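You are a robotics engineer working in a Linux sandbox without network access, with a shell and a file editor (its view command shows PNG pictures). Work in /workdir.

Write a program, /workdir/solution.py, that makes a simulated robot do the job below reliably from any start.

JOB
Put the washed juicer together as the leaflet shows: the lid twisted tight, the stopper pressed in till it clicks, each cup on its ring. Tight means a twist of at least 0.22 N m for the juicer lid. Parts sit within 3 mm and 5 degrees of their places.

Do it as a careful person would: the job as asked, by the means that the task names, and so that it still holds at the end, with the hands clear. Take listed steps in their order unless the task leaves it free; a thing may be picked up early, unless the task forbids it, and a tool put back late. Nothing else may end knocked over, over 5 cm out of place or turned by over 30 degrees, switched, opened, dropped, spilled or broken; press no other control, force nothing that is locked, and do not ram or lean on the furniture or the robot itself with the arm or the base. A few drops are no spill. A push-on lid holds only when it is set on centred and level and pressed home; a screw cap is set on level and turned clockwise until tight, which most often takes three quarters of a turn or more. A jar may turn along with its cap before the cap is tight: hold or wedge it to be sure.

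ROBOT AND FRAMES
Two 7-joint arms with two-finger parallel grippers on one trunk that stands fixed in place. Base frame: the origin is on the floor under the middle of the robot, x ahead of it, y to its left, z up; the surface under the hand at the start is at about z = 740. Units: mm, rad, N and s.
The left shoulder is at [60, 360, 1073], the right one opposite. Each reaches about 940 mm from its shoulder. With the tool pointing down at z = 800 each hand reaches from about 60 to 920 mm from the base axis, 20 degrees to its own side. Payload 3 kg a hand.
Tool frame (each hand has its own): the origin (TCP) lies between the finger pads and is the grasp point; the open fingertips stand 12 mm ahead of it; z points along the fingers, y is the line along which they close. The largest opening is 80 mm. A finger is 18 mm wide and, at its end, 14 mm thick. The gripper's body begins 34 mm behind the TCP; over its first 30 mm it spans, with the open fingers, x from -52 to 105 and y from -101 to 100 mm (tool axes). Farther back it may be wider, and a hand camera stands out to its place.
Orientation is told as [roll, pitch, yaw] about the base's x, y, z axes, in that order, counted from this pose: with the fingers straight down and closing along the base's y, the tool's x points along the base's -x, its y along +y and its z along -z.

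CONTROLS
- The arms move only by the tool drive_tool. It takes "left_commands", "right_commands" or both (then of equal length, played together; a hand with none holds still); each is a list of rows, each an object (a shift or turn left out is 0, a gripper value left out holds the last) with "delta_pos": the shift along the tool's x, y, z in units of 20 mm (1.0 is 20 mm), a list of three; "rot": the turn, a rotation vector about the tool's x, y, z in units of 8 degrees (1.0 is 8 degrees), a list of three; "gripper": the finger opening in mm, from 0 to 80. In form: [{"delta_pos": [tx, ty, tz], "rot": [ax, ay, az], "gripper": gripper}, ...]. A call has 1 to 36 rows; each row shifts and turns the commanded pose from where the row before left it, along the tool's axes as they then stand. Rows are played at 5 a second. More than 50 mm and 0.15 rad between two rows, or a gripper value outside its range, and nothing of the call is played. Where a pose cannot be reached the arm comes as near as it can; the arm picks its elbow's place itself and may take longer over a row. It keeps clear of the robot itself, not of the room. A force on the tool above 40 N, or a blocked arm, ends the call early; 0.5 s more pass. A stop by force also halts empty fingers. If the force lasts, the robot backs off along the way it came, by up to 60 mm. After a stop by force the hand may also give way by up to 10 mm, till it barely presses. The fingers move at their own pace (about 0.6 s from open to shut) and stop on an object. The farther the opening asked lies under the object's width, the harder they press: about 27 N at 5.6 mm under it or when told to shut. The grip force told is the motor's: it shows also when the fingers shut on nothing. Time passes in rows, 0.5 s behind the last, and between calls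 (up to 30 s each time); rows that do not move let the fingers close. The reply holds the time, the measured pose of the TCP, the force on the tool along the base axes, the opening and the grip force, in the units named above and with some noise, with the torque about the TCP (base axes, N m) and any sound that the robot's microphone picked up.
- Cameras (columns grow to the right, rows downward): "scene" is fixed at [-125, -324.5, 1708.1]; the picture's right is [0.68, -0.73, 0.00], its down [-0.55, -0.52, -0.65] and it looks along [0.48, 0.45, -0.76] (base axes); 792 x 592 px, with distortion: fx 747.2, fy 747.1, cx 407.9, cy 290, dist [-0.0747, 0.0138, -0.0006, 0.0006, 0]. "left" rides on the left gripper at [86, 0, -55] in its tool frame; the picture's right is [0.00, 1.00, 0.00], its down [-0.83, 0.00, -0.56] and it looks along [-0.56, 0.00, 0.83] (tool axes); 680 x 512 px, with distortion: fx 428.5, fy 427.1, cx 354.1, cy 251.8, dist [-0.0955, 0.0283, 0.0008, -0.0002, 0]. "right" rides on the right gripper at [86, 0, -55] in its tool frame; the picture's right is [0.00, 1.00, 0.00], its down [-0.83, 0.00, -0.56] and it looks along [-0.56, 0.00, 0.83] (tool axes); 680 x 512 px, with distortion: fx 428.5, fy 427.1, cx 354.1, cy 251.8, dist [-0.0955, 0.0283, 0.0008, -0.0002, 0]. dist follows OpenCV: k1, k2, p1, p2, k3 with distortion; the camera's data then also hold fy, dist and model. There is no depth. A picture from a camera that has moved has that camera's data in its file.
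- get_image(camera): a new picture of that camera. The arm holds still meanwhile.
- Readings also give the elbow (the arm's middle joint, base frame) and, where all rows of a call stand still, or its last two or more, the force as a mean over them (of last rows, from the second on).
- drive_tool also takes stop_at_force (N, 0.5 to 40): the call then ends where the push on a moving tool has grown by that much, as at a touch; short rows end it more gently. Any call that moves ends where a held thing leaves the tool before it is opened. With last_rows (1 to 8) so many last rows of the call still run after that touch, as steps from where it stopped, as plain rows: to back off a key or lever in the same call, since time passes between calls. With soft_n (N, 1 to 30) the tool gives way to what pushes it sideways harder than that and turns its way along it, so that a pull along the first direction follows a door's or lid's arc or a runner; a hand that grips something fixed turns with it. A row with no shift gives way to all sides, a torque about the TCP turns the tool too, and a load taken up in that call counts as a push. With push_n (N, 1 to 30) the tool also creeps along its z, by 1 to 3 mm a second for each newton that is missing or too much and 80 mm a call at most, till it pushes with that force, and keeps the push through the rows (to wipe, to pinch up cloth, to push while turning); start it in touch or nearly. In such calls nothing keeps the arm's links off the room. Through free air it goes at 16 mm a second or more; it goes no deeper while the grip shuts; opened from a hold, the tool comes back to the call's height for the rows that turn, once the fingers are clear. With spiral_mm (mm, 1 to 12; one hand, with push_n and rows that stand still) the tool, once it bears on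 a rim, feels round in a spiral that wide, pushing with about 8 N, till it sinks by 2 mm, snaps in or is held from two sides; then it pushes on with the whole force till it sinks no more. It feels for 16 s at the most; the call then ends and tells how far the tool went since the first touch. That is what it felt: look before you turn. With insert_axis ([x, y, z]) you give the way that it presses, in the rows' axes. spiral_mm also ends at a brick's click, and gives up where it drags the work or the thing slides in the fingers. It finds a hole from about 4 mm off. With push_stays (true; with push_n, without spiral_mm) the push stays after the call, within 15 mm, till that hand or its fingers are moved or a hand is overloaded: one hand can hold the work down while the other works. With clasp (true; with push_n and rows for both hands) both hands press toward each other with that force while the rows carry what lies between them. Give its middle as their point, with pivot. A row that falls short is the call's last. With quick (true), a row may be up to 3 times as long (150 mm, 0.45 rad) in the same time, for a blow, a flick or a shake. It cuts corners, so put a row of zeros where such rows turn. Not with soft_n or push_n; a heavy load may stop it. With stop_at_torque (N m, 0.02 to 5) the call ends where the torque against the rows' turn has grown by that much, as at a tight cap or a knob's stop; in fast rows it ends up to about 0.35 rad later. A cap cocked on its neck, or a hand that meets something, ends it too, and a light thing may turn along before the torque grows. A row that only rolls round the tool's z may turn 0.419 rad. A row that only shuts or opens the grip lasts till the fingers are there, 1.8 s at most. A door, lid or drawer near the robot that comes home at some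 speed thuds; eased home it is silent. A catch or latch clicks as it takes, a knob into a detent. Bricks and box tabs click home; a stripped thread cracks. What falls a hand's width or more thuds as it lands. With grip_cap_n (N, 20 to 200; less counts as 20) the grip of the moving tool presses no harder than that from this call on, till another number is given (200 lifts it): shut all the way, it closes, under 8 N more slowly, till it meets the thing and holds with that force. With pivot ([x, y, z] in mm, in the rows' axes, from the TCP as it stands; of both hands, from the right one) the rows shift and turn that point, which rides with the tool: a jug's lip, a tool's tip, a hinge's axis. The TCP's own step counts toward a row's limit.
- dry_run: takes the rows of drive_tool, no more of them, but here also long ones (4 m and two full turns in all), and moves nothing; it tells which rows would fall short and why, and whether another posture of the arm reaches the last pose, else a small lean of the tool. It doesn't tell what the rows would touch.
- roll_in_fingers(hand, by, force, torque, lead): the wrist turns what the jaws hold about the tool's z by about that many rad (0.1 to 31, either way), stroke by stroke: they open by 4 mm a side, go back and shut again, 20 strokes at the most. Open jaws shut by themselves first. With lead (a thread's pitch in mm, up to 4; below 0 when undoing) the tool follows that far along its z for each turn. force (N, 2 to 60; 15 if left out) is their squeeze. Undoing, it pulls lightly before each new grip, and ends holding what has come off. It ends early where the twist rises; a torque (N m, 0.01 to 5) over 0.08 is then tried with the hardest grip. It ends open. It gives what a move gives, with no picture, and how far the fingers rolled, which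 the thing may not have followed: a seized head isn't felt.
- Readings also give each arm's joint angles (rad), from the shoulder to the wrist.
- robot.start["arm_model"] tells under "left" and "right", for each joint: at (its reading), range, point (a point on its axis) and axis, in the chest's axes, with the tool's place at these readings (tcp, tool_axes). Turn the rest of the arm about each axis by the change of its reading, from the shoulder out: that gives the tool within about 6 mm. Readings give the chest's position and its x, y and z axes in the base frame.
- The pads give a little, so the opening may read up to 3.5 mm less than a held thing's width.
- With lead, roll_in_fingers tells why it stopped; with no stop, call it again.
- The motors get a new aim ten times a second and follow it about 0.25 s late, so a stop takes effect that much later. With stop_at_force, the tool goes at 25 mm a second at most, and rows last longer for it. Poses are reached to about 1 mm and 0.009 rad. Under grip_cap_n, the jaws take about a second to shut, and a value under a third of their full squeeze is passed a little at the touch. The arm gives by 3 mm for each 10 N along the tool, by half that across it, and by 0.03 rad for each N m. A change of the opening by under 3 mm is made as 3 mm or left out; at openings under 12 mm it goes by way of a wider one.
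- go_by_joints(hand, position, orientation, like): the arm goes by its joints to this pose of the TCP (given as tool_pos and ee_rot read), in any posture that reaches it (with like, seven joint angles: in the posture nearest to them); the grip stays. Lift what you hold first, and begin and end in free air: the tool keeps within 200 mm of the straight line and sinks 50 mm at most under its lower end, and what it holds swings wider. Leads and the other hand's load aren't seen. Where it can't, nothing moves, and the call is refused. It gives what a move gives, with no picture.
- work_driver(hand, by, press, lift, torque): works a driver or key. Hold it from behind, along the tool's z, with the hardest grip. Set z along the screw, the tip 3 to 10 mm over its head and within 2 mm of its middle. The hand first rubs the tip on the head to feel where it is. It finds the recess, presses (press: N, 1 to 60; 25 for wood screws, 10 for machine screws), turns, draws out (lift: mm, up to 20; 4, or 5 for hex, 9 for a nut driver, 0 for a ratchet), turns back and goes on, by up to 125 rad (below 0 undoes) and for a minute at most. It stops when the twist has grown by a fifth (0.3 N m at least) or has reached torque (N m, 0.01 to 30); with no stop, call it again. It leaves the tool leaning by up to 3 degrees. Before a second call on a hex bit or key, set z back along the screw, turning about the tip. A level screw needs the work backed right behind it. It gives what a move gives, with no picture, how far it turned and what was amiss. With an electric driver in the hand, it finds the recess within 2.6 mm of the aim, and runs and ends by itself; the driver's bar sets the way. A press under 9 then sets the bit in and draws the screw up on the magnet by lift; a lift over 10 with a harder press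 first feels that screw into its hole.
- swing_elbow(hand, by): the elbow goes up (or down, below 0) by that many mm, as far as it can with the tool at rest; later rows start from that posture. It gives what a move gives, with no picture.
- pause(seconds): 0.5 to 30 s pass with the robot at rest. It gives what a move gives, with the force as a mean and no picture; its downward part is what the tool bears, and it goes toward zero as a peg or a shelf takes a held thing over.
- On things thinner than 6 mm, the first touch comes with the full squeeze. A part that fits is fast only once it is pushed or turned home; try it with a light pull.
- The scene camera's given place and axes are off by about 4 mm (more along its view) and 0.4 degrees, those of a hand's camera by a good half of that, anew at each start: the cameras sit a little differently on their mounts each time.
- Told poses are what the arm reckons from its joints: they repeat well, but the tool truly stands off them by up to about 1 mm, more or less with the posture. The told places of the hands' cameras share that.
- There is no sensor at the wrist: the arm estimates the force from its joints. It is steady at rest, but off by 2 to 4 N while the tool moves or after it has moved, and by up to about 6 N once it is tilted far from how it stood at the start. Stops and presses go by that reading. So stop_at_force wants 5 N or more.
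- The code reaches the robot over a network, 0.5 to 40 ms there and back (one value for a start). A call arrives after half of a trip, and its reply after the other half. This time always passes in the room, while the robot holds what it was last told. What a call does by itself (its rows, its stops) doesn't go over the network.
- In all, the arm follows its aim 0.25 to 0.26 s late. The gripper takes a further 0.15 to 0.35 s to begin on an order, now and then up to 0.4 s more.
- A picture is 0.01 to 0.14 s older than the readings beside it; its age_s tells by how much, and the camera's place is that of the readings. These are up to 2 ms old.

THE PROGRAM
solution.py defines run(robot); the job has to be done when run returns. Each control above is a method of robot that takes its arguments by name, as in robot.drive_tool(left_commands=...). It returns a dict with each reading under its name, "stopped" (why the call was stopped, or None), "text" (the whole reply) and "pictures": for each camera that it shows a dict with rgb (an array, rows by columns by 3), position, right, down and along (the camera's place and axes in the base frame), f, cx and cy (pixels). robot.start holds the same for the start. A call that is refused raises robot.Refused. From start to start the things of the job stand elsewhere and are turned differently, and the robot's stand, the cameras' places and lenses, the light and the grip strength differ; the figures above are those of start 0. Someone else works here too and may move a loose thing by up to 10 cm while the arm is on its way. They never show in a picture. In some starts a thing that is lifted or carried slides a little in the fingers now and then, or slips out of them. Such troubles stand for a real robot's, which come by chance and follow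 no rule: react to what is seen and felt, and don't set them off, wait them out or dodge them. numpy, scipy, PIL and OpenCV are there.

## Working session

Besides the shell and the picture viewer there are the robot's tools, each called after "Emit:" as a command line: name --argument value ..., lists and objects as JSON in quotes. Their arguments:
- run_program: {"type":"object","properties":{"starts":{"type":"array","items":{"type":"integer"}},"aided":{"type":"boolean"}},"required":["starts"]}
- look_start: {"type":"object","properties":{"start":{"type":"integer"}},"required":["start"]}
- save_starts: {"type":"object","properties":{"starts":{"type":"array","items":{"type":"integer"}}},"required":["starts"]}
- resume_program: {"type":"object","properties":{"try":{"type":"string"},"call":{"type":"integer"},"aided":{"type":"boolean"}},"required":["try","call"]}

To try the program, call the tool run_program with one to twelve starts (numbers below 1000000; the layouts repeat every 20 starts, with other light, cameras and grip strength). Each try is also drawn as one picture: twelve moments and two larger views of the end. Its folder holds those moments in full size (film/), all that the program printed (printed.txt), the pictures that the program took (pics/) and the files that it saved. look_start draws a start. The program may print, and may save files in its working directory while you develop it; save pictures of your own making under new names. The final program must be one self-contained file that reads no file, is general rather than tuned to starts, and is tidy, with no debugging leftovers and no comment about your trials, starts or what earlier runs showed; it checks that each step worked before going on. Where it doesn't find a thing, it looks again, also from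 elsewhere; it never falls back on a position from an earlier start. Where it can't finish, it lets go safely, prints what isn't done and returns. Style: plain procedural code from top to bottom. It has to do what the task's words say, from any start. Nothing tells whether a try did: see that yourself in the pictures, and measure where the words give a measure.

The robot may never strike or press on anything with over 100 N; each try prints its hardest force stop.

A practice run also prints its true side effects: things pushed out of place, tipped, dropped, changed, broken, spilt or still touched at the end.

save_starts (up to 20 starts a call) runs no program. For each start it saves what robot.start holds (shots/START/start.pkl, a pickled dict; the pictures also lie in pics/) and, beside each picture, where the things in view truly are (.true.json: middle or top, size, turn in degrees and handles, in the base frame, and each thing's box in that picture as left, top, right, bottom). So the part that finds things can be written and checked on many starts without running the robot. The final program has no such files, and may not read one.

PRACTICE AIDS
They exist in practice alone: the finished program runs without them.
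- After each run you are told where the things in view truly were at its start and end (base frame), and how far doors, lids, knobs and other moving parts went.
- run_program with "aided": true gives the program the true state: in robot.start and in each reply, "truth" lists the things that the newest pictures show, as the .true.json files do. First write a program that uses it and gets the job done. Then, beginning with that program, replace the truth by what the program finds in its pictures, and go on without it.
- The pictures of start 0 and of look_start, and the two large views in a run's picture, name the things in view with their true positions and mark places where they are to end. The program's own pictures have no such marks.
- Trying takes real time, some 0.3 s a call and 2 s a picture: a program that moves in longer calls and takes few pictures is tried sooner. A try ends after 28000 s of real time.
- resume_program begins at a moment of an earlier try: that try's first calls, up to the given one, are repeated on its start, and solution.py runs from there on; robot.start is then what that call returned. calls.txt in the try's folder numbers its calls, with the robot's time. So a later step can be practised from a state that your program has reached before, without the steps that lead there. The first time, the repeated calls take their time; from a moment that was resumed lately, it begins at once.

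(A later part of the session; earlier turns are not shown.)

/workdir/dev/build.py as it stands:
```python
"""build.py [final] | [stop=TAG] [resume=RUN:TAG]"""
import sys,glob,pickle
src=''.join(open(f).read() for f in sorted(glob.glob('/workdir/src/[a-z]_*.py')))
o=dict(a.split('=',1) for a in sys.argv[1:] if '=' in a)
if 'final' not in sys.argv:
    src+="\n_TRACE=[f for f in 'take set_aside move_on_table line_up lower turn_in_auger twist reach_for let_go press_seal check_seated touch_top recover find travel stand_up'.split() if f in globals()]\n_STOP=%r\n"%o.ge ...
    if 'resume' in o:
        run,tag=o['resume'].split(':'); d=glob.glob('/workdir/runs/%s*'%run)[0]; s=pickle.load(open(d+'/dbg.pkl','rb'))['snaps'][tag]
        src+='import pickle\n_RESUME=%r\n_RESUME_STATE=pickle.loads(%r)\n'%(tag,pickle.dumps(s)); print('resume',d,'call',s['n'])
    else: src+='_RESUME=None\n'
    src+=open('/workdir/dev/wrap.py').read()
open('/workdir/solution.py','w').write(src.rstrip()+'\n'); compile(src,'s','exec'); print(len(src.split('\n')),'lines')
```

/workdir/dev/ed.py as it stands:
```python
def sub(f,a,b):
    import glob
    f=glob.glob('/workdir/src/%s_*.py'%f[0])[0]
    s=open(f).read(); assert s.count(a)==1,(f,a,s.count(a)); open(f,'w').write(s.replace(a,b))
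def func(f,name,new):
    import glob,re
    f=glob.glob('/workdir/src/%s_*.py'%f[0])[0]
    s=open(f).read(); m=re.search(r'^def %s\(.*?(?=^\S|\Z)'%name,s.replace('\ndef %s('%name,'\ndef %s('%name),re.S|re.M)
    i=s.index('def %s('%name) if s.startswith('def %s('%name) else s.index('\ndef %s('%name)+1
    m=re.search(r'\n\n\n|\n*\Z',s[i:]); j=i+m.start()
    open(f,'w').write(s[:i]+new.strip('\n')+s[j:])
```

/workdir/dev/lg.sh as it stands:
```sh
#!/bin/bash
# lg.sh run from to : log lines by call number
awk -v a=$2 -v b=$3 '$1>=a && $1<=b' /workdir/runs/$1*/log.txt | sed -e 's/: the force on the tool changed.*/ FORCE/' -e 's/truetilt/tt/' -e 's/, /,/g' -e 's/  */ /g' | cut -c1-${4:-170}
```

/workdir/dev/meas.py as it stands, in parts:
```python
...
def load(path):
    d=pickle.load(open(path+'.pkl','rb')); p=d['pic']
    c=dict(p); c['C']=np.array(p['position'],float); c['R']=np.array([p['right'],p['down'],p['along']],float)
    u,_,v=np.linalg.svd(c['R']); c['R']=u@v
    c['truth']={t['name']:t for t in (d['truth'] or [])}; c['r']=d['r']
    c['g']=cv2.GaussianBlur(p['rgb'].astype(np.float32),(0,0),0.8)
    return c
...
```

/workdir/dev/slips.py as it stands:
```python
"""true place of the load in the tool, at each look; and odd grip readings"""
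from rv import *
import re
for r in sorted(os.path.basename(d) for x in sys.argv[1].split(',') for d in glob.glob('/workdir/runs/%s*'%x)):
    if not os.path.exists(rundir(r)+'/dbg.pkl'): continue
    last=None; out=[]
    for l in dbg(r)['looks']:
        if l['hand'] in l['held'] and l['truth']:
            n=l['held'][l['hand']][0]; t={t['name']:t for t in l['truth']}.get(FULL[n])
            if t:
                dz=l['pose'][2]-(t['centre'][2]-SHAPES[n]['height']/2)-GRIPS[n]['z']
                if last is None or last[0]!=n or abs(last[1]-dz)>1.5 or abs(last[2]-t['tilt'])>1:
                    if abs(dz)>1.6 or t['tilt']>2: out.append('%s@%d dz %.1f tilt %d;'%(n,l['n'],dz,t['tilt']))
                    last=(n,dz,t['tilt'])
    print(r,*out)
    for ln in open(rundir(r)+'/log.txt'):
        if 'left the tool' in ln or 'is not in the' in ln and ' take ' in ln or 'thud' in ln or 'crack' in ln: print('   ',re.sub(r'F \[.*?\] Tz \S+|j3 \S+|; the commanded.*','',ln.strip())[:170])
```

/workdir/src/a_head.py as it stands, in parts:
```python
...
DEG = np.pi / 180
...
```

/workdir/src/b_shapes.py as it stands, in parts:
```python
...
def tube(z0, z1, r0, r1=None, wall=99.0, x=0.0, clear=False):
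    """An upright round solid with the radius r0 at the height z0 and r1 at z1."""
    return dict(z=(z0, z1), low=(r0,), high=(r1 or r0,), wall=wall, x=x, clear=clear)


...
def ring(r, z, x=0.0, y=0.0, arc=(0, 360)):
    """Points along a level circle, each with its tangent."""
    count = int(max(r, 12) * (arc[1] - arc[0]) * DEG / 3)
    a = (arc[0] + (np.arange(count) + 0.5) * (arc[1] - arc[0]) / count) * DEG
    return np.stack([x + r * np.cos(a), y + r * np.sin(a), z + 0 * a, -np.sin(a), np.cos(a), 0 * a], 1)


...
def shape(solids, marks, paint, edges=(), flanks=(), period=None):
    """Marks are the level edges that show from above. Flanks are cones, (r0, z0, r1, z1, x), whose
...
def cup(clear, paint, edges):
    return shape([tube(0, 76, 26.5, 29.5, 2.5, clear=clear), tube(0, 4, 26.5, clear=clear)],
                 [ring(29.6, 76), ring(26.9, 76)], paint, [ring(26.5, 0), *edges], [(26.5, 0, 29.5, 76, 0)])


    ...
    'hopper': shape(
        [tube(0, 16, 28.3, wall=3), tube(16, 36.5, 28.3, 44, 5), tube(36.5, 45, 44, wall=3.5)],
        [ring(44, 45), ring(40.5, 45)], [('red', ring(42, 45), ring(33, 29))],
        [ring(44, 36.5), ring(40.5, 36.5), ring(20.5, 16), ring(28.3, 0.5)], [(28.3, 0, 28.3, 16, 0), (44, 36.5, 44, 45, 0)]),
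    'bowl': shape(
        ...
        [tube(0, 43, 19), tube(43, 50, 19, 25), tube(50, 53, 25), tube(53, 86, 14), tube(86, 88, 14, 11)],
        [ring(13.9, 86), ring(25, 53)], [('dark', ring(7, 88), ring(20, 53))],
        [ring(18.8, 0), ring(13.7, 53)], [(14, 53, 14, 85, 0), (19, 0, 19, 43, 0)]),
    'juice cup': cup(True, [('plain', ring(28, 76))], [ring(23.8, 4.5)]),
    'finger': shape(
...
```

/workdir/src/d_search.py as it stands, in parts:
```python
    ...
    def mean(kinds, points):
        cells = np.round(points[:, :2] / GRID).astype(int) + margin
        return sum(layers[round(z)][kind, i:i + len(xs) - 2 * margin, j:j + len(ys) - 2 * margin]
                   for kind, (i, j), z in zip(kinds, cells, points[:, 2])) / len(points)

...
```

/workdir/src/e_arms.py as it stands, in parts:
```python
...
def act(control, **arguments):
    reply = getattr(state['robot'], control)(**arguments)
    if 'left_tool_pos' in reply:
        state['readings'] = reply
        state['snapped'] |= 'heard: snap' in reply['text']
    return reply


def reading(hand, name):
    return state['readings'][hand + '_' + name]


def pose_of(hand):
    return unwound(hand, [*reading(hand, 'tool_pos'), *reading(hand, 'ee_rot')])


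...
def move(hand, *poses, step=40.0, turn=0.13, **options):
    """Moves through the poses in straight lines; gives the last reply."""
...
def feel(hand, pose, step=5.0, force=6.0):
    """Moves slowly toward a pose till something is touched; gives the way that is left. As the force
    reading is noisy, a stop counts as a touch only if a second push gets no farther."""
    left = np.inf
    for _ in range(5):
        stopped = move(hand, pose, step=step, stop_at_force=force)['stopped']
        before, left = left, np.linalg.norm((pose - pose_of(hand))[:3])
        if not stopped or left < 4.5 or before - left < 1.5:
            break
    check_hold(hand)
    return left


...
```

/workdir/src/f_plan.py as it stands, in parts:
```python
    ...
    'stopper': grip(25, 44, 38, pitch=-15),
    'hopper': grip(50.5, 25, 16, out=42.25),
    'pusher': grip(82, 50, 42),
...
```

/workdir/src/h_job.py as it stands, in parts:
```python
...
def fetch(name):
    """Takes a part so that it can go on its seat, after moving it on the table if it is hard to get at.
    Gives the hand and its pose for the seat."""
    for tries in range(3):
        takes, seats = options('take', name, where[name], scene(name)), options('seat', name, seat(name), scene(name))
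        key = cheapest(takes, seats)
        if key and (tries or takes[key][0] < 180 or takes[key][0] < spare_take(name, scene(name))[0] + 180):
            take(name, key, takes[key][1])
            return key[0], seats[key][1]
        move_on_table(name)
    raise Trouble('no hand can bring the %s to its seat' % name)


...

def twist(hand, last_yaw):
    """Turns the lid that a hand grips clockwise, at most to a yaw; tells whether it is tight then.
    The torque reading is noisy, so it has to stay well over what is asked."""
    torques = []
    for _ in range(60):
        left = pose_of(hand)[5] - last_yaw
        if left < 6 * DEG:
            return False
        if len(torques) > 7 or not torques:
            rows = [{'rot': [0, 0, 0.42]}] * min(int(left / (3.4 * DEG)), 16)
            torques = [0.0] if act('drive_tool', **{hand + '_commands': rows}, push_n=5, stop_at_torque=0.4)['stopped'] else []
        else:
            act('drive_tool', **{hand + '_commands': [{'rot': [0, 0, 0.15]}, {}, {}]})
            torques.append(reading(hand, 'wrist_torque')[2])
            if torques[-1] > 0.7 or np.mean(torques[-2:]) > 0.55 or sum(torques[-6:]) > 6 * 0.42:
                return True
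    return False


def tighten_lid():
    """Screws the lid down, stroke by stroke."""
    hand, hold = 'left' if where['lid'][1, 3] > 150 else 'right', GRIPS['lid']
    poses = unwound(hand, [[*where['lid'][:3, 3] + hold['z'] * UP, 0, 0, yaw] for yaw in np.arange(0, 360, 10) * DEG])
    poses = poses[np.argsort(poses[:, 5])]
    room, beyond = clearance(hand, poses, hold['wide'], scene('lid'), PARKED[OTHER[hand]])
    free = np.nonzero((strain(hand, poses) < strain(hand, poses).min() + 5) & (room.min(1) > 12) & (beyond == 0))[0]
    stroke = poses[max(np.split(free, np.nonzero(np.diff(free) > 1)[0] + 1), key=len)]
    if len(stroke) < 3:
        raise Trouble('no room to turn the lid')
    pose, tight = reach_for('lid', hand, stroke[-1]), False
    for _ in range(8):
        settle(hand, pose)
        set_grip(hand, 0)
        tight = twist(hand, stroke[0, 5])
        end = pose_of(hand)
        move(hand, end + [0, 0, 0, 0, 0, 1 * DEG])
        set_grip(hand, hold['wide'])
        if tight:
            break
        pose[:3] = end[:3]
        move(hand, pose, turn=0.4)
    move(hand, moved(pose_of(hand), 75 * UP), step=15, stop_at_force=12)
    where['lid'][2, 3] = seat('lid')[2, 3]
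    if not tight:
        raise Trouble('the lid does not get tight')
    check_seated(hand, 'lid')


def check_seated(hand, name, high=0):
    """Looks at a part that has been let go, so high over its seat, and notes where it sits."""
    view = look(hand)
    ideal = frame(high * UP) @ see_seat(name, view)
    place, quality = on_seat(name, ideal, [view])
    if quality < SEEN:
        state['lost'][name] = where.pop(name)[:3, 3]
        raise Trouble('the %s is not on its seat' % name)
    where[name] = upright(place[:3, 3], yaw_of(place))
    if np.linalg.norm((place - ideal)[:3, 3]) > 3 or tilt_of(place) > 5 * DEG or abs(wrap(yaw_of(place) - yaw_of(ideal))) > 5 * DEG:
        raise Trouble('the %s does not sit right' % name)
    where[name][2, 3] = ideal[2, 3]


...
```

```bash
cd /workdir/dev && cat > /tmp/e.py <<'EOF'
from ed import *
sub('b',"""    return shape([tube(0, 76, 26.5, 29.5, 2.5, clear=clear), tube(0, 4, 26.5, clear=clear)],
                 [ring(29.6, 76), ring(26.9, 76)], paint, [ring(26.5, 0), *edges], [(26.5, 0, 29.5, 76, 0)])""",
"""    return shape([tube(0, 76, 26.8, 29.7, 2.5, clear=clear), tube(0, 4, 26.8, clear=clear)],
                 [ring(30, 75.6), ring(27.15, 75.7)], paint, [ring(27.1, 0.4), *edges], [(27.1, 0, 29.9, 76, 0)])""")
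sub('b',"""        [tube(0, 16, 28.3, wall=3), tube(16, 36.5, 28.3, 44, 5), tube(36.5, 45, 44, wall=3.5)],
        [ring(44, 45), ring(40.5, 45)], [('red', ring(42, 45), ring(33, 29))],
        [ring(44, 36.5), ring(40.5, 36.5), ring(20.5, 16), ring(28.3, 0.5)], [(28.3, 0, 28.3, 16, 0), (44, 36.5, 44, 45, 0)]),""",
"""        [tube(0, 16, 28.7, wall=3), tube(16, 36.5, 28.7, 44.5, 5), tube(36.5, 45, 44.5, wall=3.3)],
        [ring(44.8, 45.2), ring(41.1, 45.1)], [('red', ring(43, 45), ring(33, 29))],
        [ring(44.8, 36.4), ring(41.1, 36.5), ring(20.9, 15.7), ring(29, 1)],
        [(29, 0, 29, 16, 0), (44.7, 36.5, 44.7, 45, 0)]),""")
sub('b',"""        [ring(13.9, 86), ring(25, 53)], [('dark', ring(7, 88), ring(20, 53))],
        [ring(18.8, 0), ring(13.7, 53)], [(14, 53, 14, 85, 0), (19, 0, 19, 43, 0)]),""",
"""        [ring(13.9, 85), ring(25, 52.5)], [('dark', ring(7, 88), ring(20, 53))],
        [ring(19, -1), ring(13.9, 52.8)], [(13.9, 53, 13.9, 85, 0), (19.4, 0, 19.4, 43, 0)]),""")
sub('b',"[ring(23.8, 4.5)]","[ring(24.1, 3.8)]")
sub('f',"out=42.25","out=42.9")
func('h','twist','''
def twist(hand, last_yaw):
    """Turns the lid that a hand grips clockwise, at most to a yaw; tells whether it is tight then.
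    The torque reading is noisy, so it has to stay well over what is asked."""
    torques = []
    for _ in range(80):
        left = pose_of(hand)[5] - last_yaw
        if left < 6 * DEG:
            return False
        if len(torques) > 9 or not torques:
            rows = [{'rot': [0, 0, 0.42]}] * min(int(left / (3.4 * DEG)), 16)
            torques = [0.0] if act('drive_tool', **{hand + '_commands': rows}, push_n=5, stop_at_torque=0.4)['stopped'] else []
        else:
            act('drive_tool', **{hand + '_commands': [{'rot': [0, 0, 0.1]}, {}, {}]})
            torques.append(reading(hand, 'wrist_torque')[2])
            if torques[-1] > 0.75 or np.mean(torques[-2:]) > 0.6 or sum(torques[-6:]) > 6 * 0.48:
                return True
    return False
''')
sub('h',"""        move(hand, end + [0, 0, 0, 0, 0, 1 * DEG])
""","""        move(hand, end + [0, 0, 0, 0, 0, (4.5 if tight else 1) * DEG], turn=0.03)
""")
sub('h','''    """Screws the lid down, stroke by stroke."""''','''    """Screws the lid down, stroke by stroke. The bowl turns along to the side of its notch; once the
    lid is tight, both are turned back to the middle."""''')
sub('h',"""    if np.linalg.norm((place - ideal)[:3, 3]) > 3 or tilt_of""","""    if np.linalg.norm((place - ideal)[:3, 3]) > (2.3 if 'cup' in name else 3) or tilt_of""")
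sub('h',"range(3):\n        try","range(5):\n        try")
EOF
python /tmp/e.py 2>&1 || (cp /tmp/e.py ./_e.py && python _e.py); cd /workdir; python dev/build.py; cat runs/017_start28/log.txt | grep -n -A45 '===== tighten' | cut -c1-170 | head -70
```

```text
Traceback (most recent call last):
  File "/tmp/e.py", line 1, in <module>
    from ed import *
ModuleNotFoundError: No module named 'ed'
1466 lines
```

Emit:
run_program --starts '[40,45,52,57,42,44]' --aided true

```text
start 40: the program ran to its end; ended at 689 s after 490 calls; force stops 0; side effects: none; picture: runs/020_start40/film.png
truly, at the start (base frame, mm): juicer motor middle [520.0, 150.0, 803.0], turned -90.0 degrees; juicer bowl middle [695.0, 478.0, 765.0], turned -77.0 degrees; shaft seal middle [557.0, 485.0, 746.0], turned 69.0 degrees; sweeper cage middle [353.0, 377.0, 767.0], turned 120.0 degrees; juice strainer middle [473.0, 375.0, 772.0], turned 1.0 degrees; juicer auger middle [301.0, 121.0, 777.0], turned 107.0 degrees; feed hopper middle [741.0, -275.0, 762.0], turned 156.0 degrees; food pusher middle [378.0, -80.0, 784.0], turned -86.0 degrees; pulp gate middle [559.0, 337.0, 756.0], turned -96.0 degrees; juice cup middle [609.0, 638.0, 778.0], turned -71.0 degrees; pulp cup middle [446.0, -225.0, 778.0], turned 95.0 degrees; juicer lid middle [516.0, -89.0, 787.0], turned 98.0 degrees; spout stopper middle [348.0, -168.0, 752.0], turned -92.0 degrees; juicer leaflet middle [787.0, 119.0, 873.0], turned -95.0 degrees; stopper block middle [385.0, 150.0, 749.0], turned -90.0 degrees
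truly, at the end (base frame, mm): juicer motor middle [520.0, 150.0, 803.0], turned -90.0 degrees; juicer bowl middle [516.0, 152.0, 860.0], turned -90.0 degrees; sweeper cage middle [520.0, 150.0, 866.0], turned 179.0 degrees; juice strainer middle [519.0, 149.0, 871.0], turned 62.0 degrees; juicer auger middle [520.0, 150.0, 885.0], turned 96.0 degrees; feed hopper middle [520.0, 150.0, 980.0], turned 157.0 degrees; food pusher middle [520.0, 150.0, 972.0], turned -85.0 degrees; pulp gate middle [520.0, 67.0, 864.0], turned -91.0 degrees; juice cup middle [521.0, 250.0, 785.0], turned 79.0 degrees; pulp cup middle [520.0, 50.0, 785.0], turned 30.0 degrees; juicer lid middle [520.0, 149.0, 922.0], turned -83.0 degrees; spout stopper middle [520.0, 238.0, 865.0], turned 165.0 degrees
Trouble: the pulp cup is not where it was
The juicer is put together.
calls 490 looks 93 cpu 152

start 45: the program ran to its end; ended at 658 s after 519 calls; force stops 0; side effects: none; picture: runs/020_start45/film.png
truly, at the start (base frame, mm): juicer motor middle [626.0, -21.0, 803.0], turned -90.0 degrees; juicer bowl middle [716.0, 300.0, 765.0], turned -112.0 degrees; shaft seal middle [411.0, 142.0, 746.0], turned 143.0 degrees; sweeper cage middle [558.0, 257.0, 767.0], turned 99.0 degrees; juice strainer middle [500.0, 452.0, 772.0], turned -91.0 degrees; juicer auger middle [406.0, -13.0, 777.0], turned -141.0 degrees; feed hopper middle [618.0, -442.0, 762.0], turned 71.0 degrees; food pusher middle [392.0, -216.0, 784.0], turned -176.0 degrees; pulp gate middle [725.0, -9.0, 756.0], turned 26.0 degrees; juice cup middle [430.0, 265.0, 778.0], turned -53.0 degrees; pulp cup middle [536.0, -318.0, 778.0], turned 12.0 degrees; juicer lid middle [663.0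, -264.0, 787.0], turned 80.0 degrees; spout stopper middle [474.0, 134.0, 752.0], turned 65.0 degrees; juicer leaflet middle [886.0, -73.0, 873.0], turned -83.0 degrees; stopper block middle [485.0, 0.0, 749.0], turned -90.0 degrees
truly, at the end (base frame, mm): juicer motor middle [626.0, -21.0, 803.0], turned -90.0 degrees; juicer bowl middle [622.0, -18.0, 860.0], turned -89.0 degrees; sweeper cage middle [625.0, -21.0, 866.0], turned 130.0 degrees; juice strainer middle [626.0, -21.0, 871.0], turned 42.0 degrees; juicer auger middle [626.0, -21.0, 885.0], turned -142.0 degrees; feed hopper middle [618.0, -442.0, 762.0], turned 71.0 degrees; food pusher middle [389.0, -213.0, 784.0], turned -179.0 degrees; pulp gate middle [460.0, -97.0, 753.0], turned -73.0 degrees; juice cup middle [430.0, 265.0, 778.0], turned -53.0 degrees; pulp cup middle [536.0, -318.0, 778.0], turned 12.0 degrees; juicer lid middle [626.0, -20.0, 922.0], turned -99.0 degrees; spout stopper middle [474.0, 134.0, 752.0], turned 65.0 degrees
Trouble: the gate does not go on to its seat
Trouble: the gate does not go on to its seat
Trouble: the gate does not go on to its seat
Trouble: the gate does not go on to its seat
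Trouble: the gate is not where it was
Not done: gate, stopper, hopper, pusher, pulp cup, juice cup
calls 519 looks 104 cpu 158

start 52: the program ran to its end; ended at 408 s after 300 calls; force stops 0; side effects: none; picture: runs/020_start52/film.png
truly, at the start (base frame, mm): juicer motor middle [741.0, 107.0, 803.0], turned -90.0 degrees; juicer bowl middle [936.0, 384.0, 765.0], turned -88.0 degrees; shaft seal middle [492.0, -86.0, 746.0], turned -62.0 degrees; sweeper cage middle [547.0, 223.0, 767.0], turned -130.0 degrees; juice strainer middle [575.0, 469.0, 772.0], turned 89.0 degrees; juicer auger middle [650.0, -150.0, 777.0], turned 88.0 degrees; feed hopper middle [661.0, -401.0, 762.0], turned 139.0 degrees; food pusher middle [545.0, -157.0, 784.0], turned -3.0 degrees; pulp gate middle [569.0, -80.0, 756.0], turned -158.0 degrees; juice cup middle [613.0, 364.0, 778.0], turned -129.0 degrees; pulp cup middle [760.0, -289.0, 778.0], turned -100.0 degrees; juicer lid middle [780.0, -169.0, 787.0], turned 79.0 degrees; spout stopper middle [595.0, -261.0, 752.0], turned 78.0 degrees; stopper block middle [585.0, 50.0, 749.0], turned -90.0 degrees
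truly, at the end (base frame, mm): juicer motor middle [741.0, 107.0, 803.0], turned -90.0 degrees; juicer bowl middle [738.0, 109.0, 860.0], turned -90.0 degrees; sweeper cage middle [742.0, 108.0, 866.0], turned -99.0 degrees; juice strainer middle [742.0, 107.0, 871.0], turned 30.0 degrees; juicer auger middle [741.0, 106.0, 885.0], turned 89.0 degrees; feed hopper middle [661.0, -401.0, 762.0], turned 139.0 degrees; food pusher middle [545.0, -157.0, 784.0], turned -3.0 degrees; pulp gate middle [569.0, -80.0, 756.0], turned -158.0 degrees; juice cup middle [613.0, 364.0, 778.0], turned -129.0 degrees; pulp cup middle [760.0, -289.0, 778.0], turned -100.0 degrees; juicer lid middle [742.0, 107.0, 926.0], turned 78.0 degrees; spout stopper middle [595.0, -261.0, 752.0], turned 78.0 degrees
Trouble: no room to turn the lid
Trouble: no room to turn the lid
Trouble: no room to turn the lid
Trouble: no room to turn the lid
Trouble: no room to turn the lid
Not done: gate, stopper, hopper, pusher, pulp cup, juice cup
calls 300 looks 59 cpu 141

start 57: the program ran to its end; ended at 643 s after 471 calls; force stops 0; side effects: none; picture: runs/020_start57/film.png
truly, at the start (base frame, mm): juicer motor middle [626.0, -43.0, 803.0], turned 100.0 degrees; juicer bowl middle [691.0, 247.0, 765.0], turned -84.0 degrees; shaft seal middle [508.0, 333.0, 746.0], turned -140.0 degrees; sweeper cage middle [559.0, 217.0, 767.0], turned 86.0 degrees; juice strainer middle [450.0, 119.0, 772.0], turned -86.0 degrees; juicer auger middle [437.0, -207.0, 777.0], turned 110.0 degrees; feed hopper middle [861.0, -362.0, 762.0], turned 70.0 degrees; food pusher middle [412.0, -5.0, 784.0], turned -86.0 degrees; pulp gate middle [418.0, -103.0, 756.0], turned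 -102.0 degrees; juice cup middle [573.0, 447.0, 778.0], turned -120.0 degrees; pulp cup middle [454.0, -382.0, 778.0], turned 178.0 degrees; juicer lid middle [591.0, -349.0, 787.0], turned -6.0 degrees; spout stopper middle [437.0, 218.0, 752.0], turned -64.0 degrees; stopper block middle [485.0, 0.0, 749.0], turned -90.0 degrees; juicer leaflet middle [907.0, -4.0, 873.0], turned -83.0 degrees
truly, at the end (base frame, mm): juicer motor middle [626.0, -43.0, 803.0], turned 100.0 degrees; juicer bowl middle [630.0, -45.0, 860.0], turned 100.0 degrees; sweeper cage middle [626.0, -44.0, 866.0], turned 124.0 degrees; juice strainer middle [626.0, -43.0, 871.0], turned -16.0 degrees; juicer auger middle [422.0, -284.0, 767.0], turned 135.0 degrees; feed hopper middle [861.0, -362.0, 762.0], turned 70.0 degrees; food pusher middle [412.0, -5.0, 784.0], turned -86.0 degrees; pulp gate middle [418.0, -103.0, 756.0], turned -102.0 degrees; juice cup middle [573.0, 447.0, 778.0], turned -120.0 degrees; pulp cup middle [454.0, -382.0, 778.0], turned 178.0 degrees; juicer lid middle [591.0, -349.0, 787.0], turned -6.0 degrees; spout stopper middle [437.0, 218.0, 752.0], turned -64.0 degrees
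Trouble: the left hand was stopped on its way
Trouble: the left hand was stopped on its way
Trouble: the left hand was stopped on its way
Trouble: the left hand was stopped on its way
Trouble: the auger is not in the right hand
Trouble: the auger is not to be seen
Trouble: the auger is not to be seen
Trouble: the auger is not to be seen
Trouble: the auger is not to be seen
Not done: auger, lid, gate, stopper, hopper, pusher, pulp cup, juice cup
calls 471 looks 118 cpu 177

start 42: the program ran to its end; ended at 812 s after 572 calls; force stops 0; side effects: none; picture: runs/020_start42/film.png
truly, at the start (base frame, mm): juicer motor middle [661.0, 61.0, 803.0], turned -88.0 degrees; juicer bowl middle [713.0, 341.0, 765.0], turned -68.0 degrees; shaft seal middle [776.0, 51.0, 746.0], turned 7.0 degrees; sweeper cage middle [507.0, 174.0, 767.0], turned -168.0 degrees; juice strainer middle [529.0, 413.0, 772.0], turned 52.0 degrees; juicer auger middle [491.0, -35.0, 777.0], turned -101.0 degrees; feed hopper middle [749.0, -386.0, 762.0], turned 112.0 degrees; food pusher middle [521.0, -369.0, 784.0], turned 93.0 degrees; pulp gate middle [561.0, -33.0, 756.0], turned 149.0 degrees; juice cup middle [716.0, 512.0, 778.0], turned 43.0 degrees; pulp cup middle [598.0, -304.0, 778.0], turned 178.0 degrees; juicer lid middle [661.0, -165.0, 787.0], turned -105.0 degrees; spout stopper middle [529.0, -175.0, 752.0], turned -39.0 degrees; stopper block middle [535.0, 50.0, 749.0], turned -90.0 degrees
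truly, at the end (base frame, mm): juicer motor middle [661.0, 61.0, 803.0], turned -88.0 degrees; juicer bowl middle [657.0, 64.0, 860.0], turned -89.0 degrees; sweeper cage middle [660.0, 60.0, 866.0], turned 177.0 degrees; juice strainer middle [661.0, 61.0, 871.0], turned 54.0 degrees; juicer auger middle [661.0, 61.0, 885.0], turned -96.0 degrees; feed hopper middle [660.0, 61.0, 980.0], turned 172.0 degrees; food pusher middle [660.0, 62.0, 972.0], turned 65.0 degrees; pulp gate middle [662.0, -21.0, 864.0], turned 90.0 degrees; juice cup middle [658.0, 160.0, 785.0], turned -135.0 degrees; pulp cup middle [664.0, -39.0, 785.0], turned 27.0 degrees; juicer lid middle [661.0, 61.0, 922.0], turned 75.0 degrees; spout stopper middle [660.0, 150.0, 865.0], turned -127.0 degrees
Trouble: the bowl is not in the left hand
Trouble: the bowl is not in the left hand
Trouble: the bowl is not in the left hand
Trouble: something is in the way to the seal
Trouble: the strainer is not where it was
Trouble: the auger is not in the left hand
The juicer is put together.
calls 572 looks 109 cpu 172

start 44: the program ran to its end; ended at 486 s after 365 calls; force stops 0; side effects: none; picture: runs/020_start44/film.png
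truly, at the start (base frame, mm): juicer motor middle [557.0, 13.0, 803.0], turned -91.0 degrees; juicer bowl middle [644.0, 291.0, 765.0], turned -80.0 degrees; shaft seal middle [343.0, -13.0, 746.0], turned -55.0 degrees; sweeper cage middle [499.0, 254.0, 767.0], turned 69.0 degrees; juice strainer middle [479.0, 406.0, 772.0], turned 130.0 degrees; juicer auger middle [413.0, -139.0, 777.0], turned -95.0 degrees; feed hopper middle [624.0, -441.0, 762.0], turned -54.0 degrees; food pusher middle [415.0, -221.0, 784.0], turned -75.0 degrees; pulp gate middle [441.0, 125.0, 756.0], turned 94.0 degrees; juice cup middle [792.0, 436.0, 778.0], turned 165.0 degrees; pulp cup middle [450.0, -375.0, 778.0], turned 176.0 degrees; juicer lid middle [592.0, -271.0, 787.0], turned 84.0 degrees; spout stopper middle [595.0, -171.0, 752.0], turned 141.0 degrees; juicer leaflet middle [832.0, -55.0, 873.0], turned -78.0 degrees; stopper block middle [435.0, 0.0, 749.0], turned -90.0 degrees
truly, at the end (base frame, mm): juicer motor middle [557.0, 13.0, 803.0], turned -91.0 degrees; juicer bowl middle [553.0, 15.0, 860.0], turned -91.0 degrees; sweeper cage middle [556.0, 11.0, 866.0], turned 22.0 degrees; juice strainer middle [557.0, 11.0, 871.0], turned 83.0 degrees; juicer auger middle [557.0, 13.0, 885.0], turned -94.0 degrees; feed hopper middle [624.0, -441.0, 762.0], turned -54.0 degrees; food pusher middle [415.0, -221.0, 784.0], turned -75.0 degrees; pulp gate middle [556.0, -70.0, 864.0], turned -91.0 degrees; juice cup middle [792.0, 436.0, 778.0], turned 165.0 degrees; pulp cup middle [450.0, -375.0, 778.0], turned 176.0 degrees; juicer lid middle [557.0, 12.0, 922.0], turned -96.0 degrees
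Trouble: no clear way for the left hand
Trouble: no clear way for the left hand
Trouble: no clear way for the left hand
Trouble: no clear way for the left hand
Trouble: no clear way for the left hand
Not done: hopper, pusher, pulp cup, juice cup
calls 365 looks 64 cpu 144
```

```bash
cd /workdir; cd dev; export OMP_NUM_THREADS=1 OPENBLAS_NUM_THREADS=1; python slips.py 020; cd ..; for s in 40 45 52 57 42 44; do echo "## $s"; grep -E '!!!' runs/020_start$s/log.txt | awk '{k=$0; sub(/^ *[0-9]+ +[0-9.]+ /,"",k); printf "%s:%s; ", $1, k}' | cut -c1-700; echo; done
```

```text
020_start40 gate@251 dz 2.1 tilt 1; pulp cup@430 dz 2.6 tilt 0;
    88  127.1      . l 2 [557.1, 484.8, 757.5] [-0.3, 0.4, 0.4]  w 32.2 0.5  stopped in row 2 (left hand): the held thing left the tool
020_start42 gate@400 dz 2.6 tilt 0;
    67   99.0      . l 13 [705.1, 176.6, 935.8] [0.2, -0.2, 14.4]  w 0.0 24.8  heard: thud | stopped in row 9 (left hand): the held thing left the tool
    90  131.1      . l 3 [684.7, 312.9, 808.2] [0.3, -0.1, -23.8]  w 0.0 23.3  stopped in row 3 (left hand): the held thing left the tool
    91  133.1 !!! take the bowl is not in the left hand
    113  160.8      . l 3 [687.7, 314.2, 808.9] [0.1, -0.3, -23.2]  w 0.0 25.3  stopped in row 3 (left hand): the held thing left the tool
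    114  162.8 !!! take the bowl is not in the left hand
    275  369.1      . l 11 [492.2, -33.9, 942.4] [0.0, 0.1, -0.2]  w 0.0 23.1  stopped in row 4 (left hand): the held thing left the tool
020_start44
    87  128.5      . l 2 [344.2, -13.5, 757.8] [0.1, 0.0, -0.2]  w 28.4 21.0  stopped in row 2 (left hand): the held thing left the tool
020_start45 gate@65 dz 1.2 tilt 4; seal@122 dz -1.6 tilt 4; gate@282 dz 2.1 tilt 90; gate@372 dz 4.8 tilt 91; gate@401 dz 3.5 tilt 88; gate@410 dz 3.4 tilt 90; gate@465 dz 2.6 tilt 88; gate@474 dz 2.1 tilt 90;
020_start52 bowl@68 dz 3.0 tilt 0; seal@114 dz 3.4 tilt 0; lid@227 dz 1.9 tilt 0;
    110  157.2      . l 2 [492.1, -86.3, 758.0] [0.3, 0.2, -15.2]  w 28.1 23.4  stopped in row 2 (left hand): the held thing left the tool
020_start57 seal@101 dz 2.8 tilt 1;
    214  321.7      . r 13 [436.7, -207.3, 959.2] [0.1, -0.2, -0.1]  w 0.0 20.8  hardest press of base, trunk or arm so far: 40 N | stops so far: 5 | stopped in row 4 (right 
## 40
408:!!! reach_for the pulp cup is not where it was; 408:!!! take the pulp cup is not where it was; 

## 45
315:!!! lower the gate does not go on to its seat; 377:!!! lower the gate does not go on to its seat; 441:!!! lower the gate does not go on to its seat; 500:!!! lower the gate does not go on to its seat; 517:!!! reach_for the gate is not where it was; 517:!!! take the gate is not where it was; 

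## 52

## 57
81:!!! travel the left hand was stopped on its way; 81:!!! reach_for the left hand was stopped on its way; 81:!!! take the left hand was stopped on its way; 84:!!! travel the left hand was stopped on its way; 84:!!! reach_for the left hand was stopped on its way; 84:!!! take the left hand was stopped on its way; 84:!!! move_on_table the left hand was stopped on its way; 87:!!! travel the left hand was stopped on its way; 87:!!! reach_for the left hand was stopped on its way; 87:!!! take the left hand was stopped on its way; 87:!!! move_on_table the left hand was stopped on its way; 109:!!! travel the left hand was stopped on its way; 109:!!! reach_for the left hand was stopped on its way; 10

## 42
68:!!! travel the bowl is not in the left hand; 91:!!! take the bowl is not in the left hand; 114:!!! take the bowl is not in the left hand; 157:!!! reach_for something is in the way to the seal; 157:!!! take something is in the way to the seal; 226:!!! reach_for the strainer is not where it was; 226:!!! take the strainer is not where it was; 276:!!! travel the auger is not in the left hand; 

## 44
331:!!! travel no clear way for the left hand; 331:!!! touch_top no clear way for the left hand; 339:!!! travel no clear way for the left hand; 339:!!! touch_top no clear way for the left hand; 347:!!! travel no clear way for the left hand; 347:!!! touch_top no clear way for the left hand; 355:!!! travel no clear way for the left hand; 355:!!! touch_top no clear way for the left hand; 362:!!! travel no clear way for the left hand; 362:!!! touch_top no clear way for the left hand; 
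```

```bash
cd /workdir; grep -E '===== ' runs/020_start45/log.txt | tail -4; n=$(grep '===== put_on gate' runs/020_start45/log.txt | awk '{print $1}'); dev/lg.sh 020_start45 $n $((n+40)) 150
```

```text
 247  345.1 ===== tighten_lid cpu 132
 268  384.1 ===== put_on gate cpu 134
 517  651.4 ===== park left cpu 157
 517  651.4 ===== park right cpu 157
 268 384.1 fit bowl q 0.45 moved [-0.2,0.1,-0.6] yaw -1.2 tilt 0.0 ERR [0.5,-0.7,-0.6] yaw -0.2 tt 0 age 0
 268 384.1 fit lid q 0.58 moved [-0.7,0.9,0.5] yaw 0.0 tilt 0.1 ERR [0.1,0.4,1.0] yaw 0.0 tt 0 age 0
 268 384.1 ===== put_on gate cpu 134
 268 384.1 take gate ('right',-15,0,0)
 268 384.1 reach_for gate right
 269 386.1 . r 1 [625.6,-21.8,1031.5] [0.0,-0.2,28.2] F [-0.7,-0.4,0.5] Tz 0.0 w 47.5 0.0 j3 0.176 
 269 386.1 travel right
 271 393.4 . r 34 [469.0,-137.2,847.8] [-0.3,-15.1,216.0] F [-0.2,0.9,1.4] Tz 0.06 w 47.5 0.0 j3 0.365 
 272 393.4 fit gate q 0.55 moved [4.5,3.0,-0.4] yaw -0.1 tilt 0.0 ERR [5.0,0.8,2.6] yaw -0.0 tt 90 age 0
 273 395.4 . r 2 [467.6,-139.7,818.4] [0.1,-14.8,216.3] F [0.2,3.2,0.8] Tz 0.28 w 47.5 0.1 j3 0.344 
 274 397.7 . r 9 [457.4,-146.9,774.4] [0.0,-14.9,215.9] F [0.1,1.6,1.7] Tz 0.09 w 47.5 0.1 j3 0.307 
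 275 397.7 fit gate q 0.44 moved [3.1,3.1,-1.1] yaw 0.2 tilt 0.0 ERR [8.1,3.9,1.9] yaw 0.2 tt 90 age 0
 276 398.7 . r 1 [461.7,-143.1,774.8] [-0.1,-15.6,215.9] F [-0.2,0.4,1.1] Tz -0.04 w 47.5 0.0 j3 0.311 
 277 399.4 . r 1 [460.9,-142.6,775.2] [0.1,-14.8,216.4] F [0.4,1.7,0.6] Tz 0.03 w 47.5 0.1 j3 0.311 
 278 401.2 . r 2 [460.9,-142.5,775.1] [0.1,-14.8,216.4] F [0.5,2.0,0.6] Tz 0.04 w 29.6 31.7 j3 0.311 
 279 402.4 . r 3 [460.7,-143.4,804.6] [0.0,-14.9,216.4] F [-0.8,0.3,0.8] Tz -0.04 w 29.6 31.9 j3 0.346 
 279 402.4 travel right
 281 408.4 . r 27 [626.3,-105.8,934.1] [-0.1,-15.3,89.6] F [-0.8,-0.1,0.3] Tz 0.1 w 29.6 32.0 j3 0.244 
 281 408.4 line_up right gate
 282 408.4 fit gate q 0.49 moved [-0.0,-3.2,-0.5] yaw -0.3 tilt 0.2 ERR [-0.3,-12.6,1.5] yaw -1.0 tt 90 age 0
 282 408.4 fit bowl q 0.50 moved [-0.9,-0.8,0.3] yaw -0.1 tilt 0.0 ERR [-0.4,-1.4,0.3] yaw -0.3 tt 0 age 0
 283 409.6 . r 1 [624.8,-103.0,933.7] [0.1,-14.8,90.1] F [-1.1,-0.4,1.7] Tz -0.03 w 29.6 31.6 j3 0.243 
 284 410.3 . r 1 [624.9,-102.9,933.0] [-0.1,-15.4,90.1] F [-1.3,-0.2,1.9] Tz -0.08 w 29.6 31.3 j3 0.248 
 285 412.0 . r 6 [625.3,-102.4,905.9] [0.0,-14.8,90.6] F [-1.1,0.0,2.4] Tz 0.2 w 29.6 32.0 j3 0.244 
 285 412.0 lower right gate
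 285 412.0 line_up right gate
 286 412.0 fit gate q 0.51 moved [-0.0,-0.5,0.2] yaw 0.0 tilt 0.4 ERR [-0.3,-12.9,2.5] yaw -1.0 tt 91 age 0
 286 412.0 fit bowl q 0.55 moved [0.2,-0.2,0.4] yaw -0.0 tilt 0.0 ERR [-0.2,-1.6,0.4] yaw -0.3 tt 0 age 0
 287 413.1 . r 1 [625.1,-102.7,905.5] [-0.1,-15.3,90.6] F [-1.0,0.7,1.8] Tz 0.24 w 29.6 31.5 j3 0.25 
 288 414.5 . r 4 [625.2,-102.7,900.0] [-0.1,-15.2,90.1] F [-1.7,-0.1,2.5] Tz 0.06 w 29.6 32.3 j3 0.25 stopped in row 4 (right hand) FORCE
 289 415.2 . r 1 [625.1,-102.8,905.3] [-0.1,-15.2,90.1] F [-1.7,1.0,1.2] Tz -0.24 w 29.6 32.1 j3 0.25 
 289 415.2 line_up right gate
 290 415.2 fit gate q 0.51 moved [0.0,-0.2,0.1] yaw 0.6 tilt 0.1 ERR [-0.5,-13.4,2.0] yaw 0.0 tt 90 age 0
 290 415.2 fit bowl q 0.51 moved [-0.1,-0.5,0.3] yaw 0.1 tilt 0.0 ERR [-0.3,-2.2,0.3] yaw -0.2 tt 0 age 0
 291 416.9 . r 4 [625.7,-102.7,900.0] [-0.2,-15.3,90.1] F [-2.9,0.5,6.0] Tz -0.03 w 29.6 31.7 j3 0.25 
 292 417.6 . r 1 [625.6,-102.7,903.0] [-0.1,-15.2,90.1] F [-1.9,1.2,1.1] Tz -0.1 w 29.6 31.9 j3 0.25 
 292 417.6 line_up right gate
 293 417.6 fit gate q 0.48 moved [0.0,-0.1,0.0] yaw -0.7 tilt 0.1 ERR [-0.9,-13.3,2.7] yaw -0.6 tt 90 age 0
 293 417.6 fit bowl q 0.53 moved [0.0,0.2,0.6] yaw 0.2 tilt 0.0 ERR [-0.3,-2.0,0.6] yaw -0.0 tt 0 age 0
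 294 418.9 . r 1 [625.5,-103.4,905.0] [-0.1,-15.3,90.6] F [-1.1,1.3,1.5] Tz -0.01 w 29.6 31.7 j3 0.253 
 295 420.2 . r 4 [625.6,-102.7,900.1] [0.0,-14.9,90.6] F [-1.7,1.2,5.0] Tz 0.15 w 29.6 31.8 j3 0.248 
 296 420.9 . r 1 [625.5,-103.7,902.9] [0.1,-14.8,90.6] F [-1.0,0.7,0.6] Tz -0.13 w 29.6 31.8 j3 0.248 
 296 420.9 line_up right gate
 297 420.9 fit gate q 0.50 moved [-0.1,-0.0,0.1] yaw 0.4 tilt 0.5 ERR [-0.1,-12.5,2.7] yaw -0.7 tt 91 age 0
 297 420.9 fit bowl q 0.51 moved [-0.0,0.2,0.2] yaw 0.1 tilt 0.0 ERR [-0.3,-1.8,0.2] yaw 0.1 tt 0 age 0
 298 422.0 . r 1 [626.6,-102.3,905.6] [0.0,-15.2,90.6] F [-1.3,1.3,0.4] Tz -0.05 w 29.6 32.0 j3 0.253 
 299 423.6 . r 4 [626.6,-102.4,899.9] [-0.5,-15.1,90.2] F [-1.6,0.3,1.2] Tz 0.08 w 29.6 31.7 j3 0.25 stopped in row 4 (right hand) FORCE
 300 424.3 . r 1 [626.6,-102.3,904.9] [-0.5,-15.1,90.2] F [-1.5,1.7,0.4] Tz -0.17 w 29.6 32.1 j3 0.25 
 300 424.3 line_up right gate
 301 424.3 fit gate q 0.55 moved [0.0,0.0,-0.1] yaw 0.2 tilt 0.3 ERR [-0.9,-12.9,2.6] yaw -0.1 tt 90 age 0
 301 424.3 fit bowl q 0.48 moved [0.0,-0.1,0.1] yaw 0.1 tilt 0.0 ERR [-0.3,-1.9,0.1] yaw 0.2 tt 0 age 0
 302 425.4 . r 1 [626.2,-101.0,906.2] [-0.1,-15.2,90.6] F [-1.5,1.8,0.7] Tz -0.05 w 29.6 32.4 j3 0.255 
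 303 426.2 . r 1 [625.7,-102.0,905.0] [0.0,-15.2,90.6] F [-1.3,2.4,1.1] Tz 0.01 w 29.6 31.9 j3 0.255 
 304 427.5 . r 4 [625.3,-101.8,899.9] [-0.4,-15.3,90.2] F [-2.5,0.1,6.1] Tz 0.25 w 29.6 32.2 j3 0.255 
 305 428.2 . r 1 [625.0,-102.1,902.0] [-0.2,-15.2,90.1] F [-0.3,0.6,0.3] Tz -0.02 w 29.6 31.9 j3 0.255 
 305 428.2 line_up right gate
 306 428.2 fit gate q 0.53 moved [-0.1,-0.2,0.1] yaw 0.2 tilt 0.1 ERR [-0.6,-12.9,2.8] yaw 0.1 tt 90 age 0
 306 428.2 fit bowl q 0.50 moved [-0.2,-0.2,0.2] yaw 0.2 tilt 0.0 ERR [-0.5,-2.1,0.2] yaw -0.7 tt 0 age 0
 307 429.3 . r 1 [625.1,-102.0,905.8] [-0.2,-15.3,90.1] F [-1.1,0.0,-0.1] Tz -0.19 w 29.6 31.7 j3 0.255 
 308 430.0 . r 1 [625.1,-102.1,905.6] [-0.7,-15.1,90.8] F [-1.4,-0.3,0.0] Tz -0.12 w 29.6 31.7 j3 0.255 
```

```bash
cd /workdir; n=$(grep '===== make_room gate' runs/020_start45/log.txt | awk '{print $1}'); dev/lg.sh 020_start45 $((n+1)) $((n+24)) 160; python - <<'EOF'
import pickle
d=pickle.load(open('/workdir/runs/020_start45/dbg.pkl','rb'))
for l in d['looks']:
    if 55<l['n']<80 or l['n']==272:
        print(l['n'],[ (t['centre'],t['yaw'],t['tilt'],t.get('size')) for t in l['truth'] if t['name']=='pulp gate'])
EOF
```

```text
 53 79.3 . r 1 [560.3,-260.1,1084.5] [0.3,0.0,89.9] F [0.3,1.0,-1.0] Tz -0.16 w 47.9 0.1 j3 0.166 
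 53 79.3 travel right
 55 83.4 . r 17 [735.3,-17.3,851.6] [0.1,-10.1,145.7] F [-0.3,1.4,0.3] Tz 0.22 w 47.9 0.0 j3 0.314 
 56 83.4 fit gate q 0.83 moved [-1.1,0.4,0.3] yaw 0.2 tilt 0.0 ERR [-0.7,-0.6,0.3] yaw -0.2 tt 0 age 0
 57 85.3 . r 3 [731.3,-14.0,822.7] [0.0,-10.1,145.7] F [-0.7,0.8,1.1] Tz 0.1 w 47.9 0.0 j3 0.311 
 58 87.8 . r 10 [725.2,-9.2,776.5] [0.0,-9.7,145.7] F [-0.3,1.6,1.5] Tz 0.28 w 47.9 0.1 j3 0.302 
 59 87.8 fit gate q 0.68 moved [-0.8,0.7,0.6] yaw -0.4 tilt 0.0 ERR [-1.5,0.1,0.6] yaw -0.6 tt 0 age 0
 60 88.8 . r 1 [723.7,-8.7,777.6] [0.1,-10.1,145.6] F [0.6,1.2,0.6] Tz 0.06 w 47.9 0.1 j3 0.305 
 61 90.5 . r 2 [723.7,-8.8,777.6] [0.1,-10.2,145.6] F [0.6,1.3,0.7] Tz 0.05 w 8.7 31.5 j3 0.305 
 62 91.6 . r 3 [723.3,-9.4,807.2] [0.0,-10.1,145.1] F [-0.7,0.1,0.5] Tz 0.06 w 8.7 32.0 j3 0.314 
 62 91.6 set_aside right
 62 91.6 travel right
 64 96.2 . r 16 [467.6,-168.5,821.2] [-0.3,-9.9,150.6] F [-0.1,1.1,0.5] Tz 0.16 w 8.7 32.4 j3 0.436 
 65 96.2 fit gate q 0.64 moved [0.2,-0.9,-2.0] yaw 26.2 tilt 1.4 ERR [-3.7,1.8,-3.4] yaw -4.5 tt 4 age 0
 66 98.3 . r 4 [466.1,-167.1,795.1] [-1.0,-9.3,127.7] F [-0.8,0.6,0.8] Tz 0.06 w 8.7 31.9 j3 0.379 stopped in row 4 (right hand) FORCE
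 67 99.5 . r 10 [466.7,-166.4,794.7] [-0.7,-9.4,127.0] F [1.3,0.7,2.6] Tz 0.07 w 8.7 31.7 j3 0.377 stopped in row 3 (right hand) FORCE
 68 100.5 . r 10 [466.5,-167.2,794.9] [-0.9,-9.2,126.6] F [-1.7,1.2,2.9] Tz 0.03 w 8.7 31.7 j3 0.375 stopped in row 3 (right hand) FORCE
 68 100.5 let_go right
 69 101.6 . r 1 [466.6,-166.8,795.1] [-0.9,-9.5,126.2] F [-1.7,0.8,2.8] Tz 0.03 w 39.9 0.1 j3 0.382 
 70 103.3 . r 2 [466.1,-166.4,823.8] [-1.3,-9.5,126.2] F [0.2,1.3,1.1] Tz -0.17 w 39.9 0.0 j3 0.426 
 71 103.3 fit gate q 0.70 moved [-13.6,19.1,-0.5] yaw 3.6 tilt 0.0 ERR [0.5,-2.2,2.5] yaw 0.1 tt 90 age 0
 71 103.3 ===== make_room stopper cpu 116
 71 103.3 ===== make_room hopper cpu 116
 71 103.3 ===== make_room pusher cpu 116
 71 103.3 ===== make_room pulp cup cpu 117
 71 103.3 ===== make_room juice cup cpu 117
 71 103.3 ===== put_on bowl cpu 117
 71 103.3 take bowl ('left',0,1,120)
 71 103.3 reach_for bowl left
 71 103.3 travel right
 73 111.9 . r 31 [478.1,-360.6,1261.0] [-0.1,-0.1,-0.2] F [-1.2,0.2,0.8] Tz -0.01 w 39.9 0.2 j3 0.468 
 74 113.6 . r 0 [480.3,-359.9,1260.5] [0.0,-0.1,-0.2] F [-1.8,-0.5,1.2] Tz 0.28 w 39.9 0.1 j3 0.002 
 75 115.1 . l 1 [480.2,359.5,1260.2] [0.2,0.1,0.3] F [1.0,0.6,0.5] Tz 0.05 w 28.1 0.1 j3 0.159 
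 75 115.1 travel left
56 [([725.0, -9.0, 756.0], 26.0, 0, [10.0, 27.0, 32.0])]
59 [([725.0, -9.0, 756.0], 26.0, 0, [10.0, 27.0, 32.0])]
65 [([472.0, -171.0, 801.0], 61.0, 4, [10.0, 27.0, 32.0])]
71 [([453.0, -147.0, 753.0], 36.0, 90, [10.0, 27.0, 32.0])]
78 [([453.0, -147.0, 753.0], 36.0, 90, [10.0, 27.0, 32.0])]
272 [([453.0, -147.0, 753.0], 36.0, 90, [10.0, 27.0, 32.0])]
```

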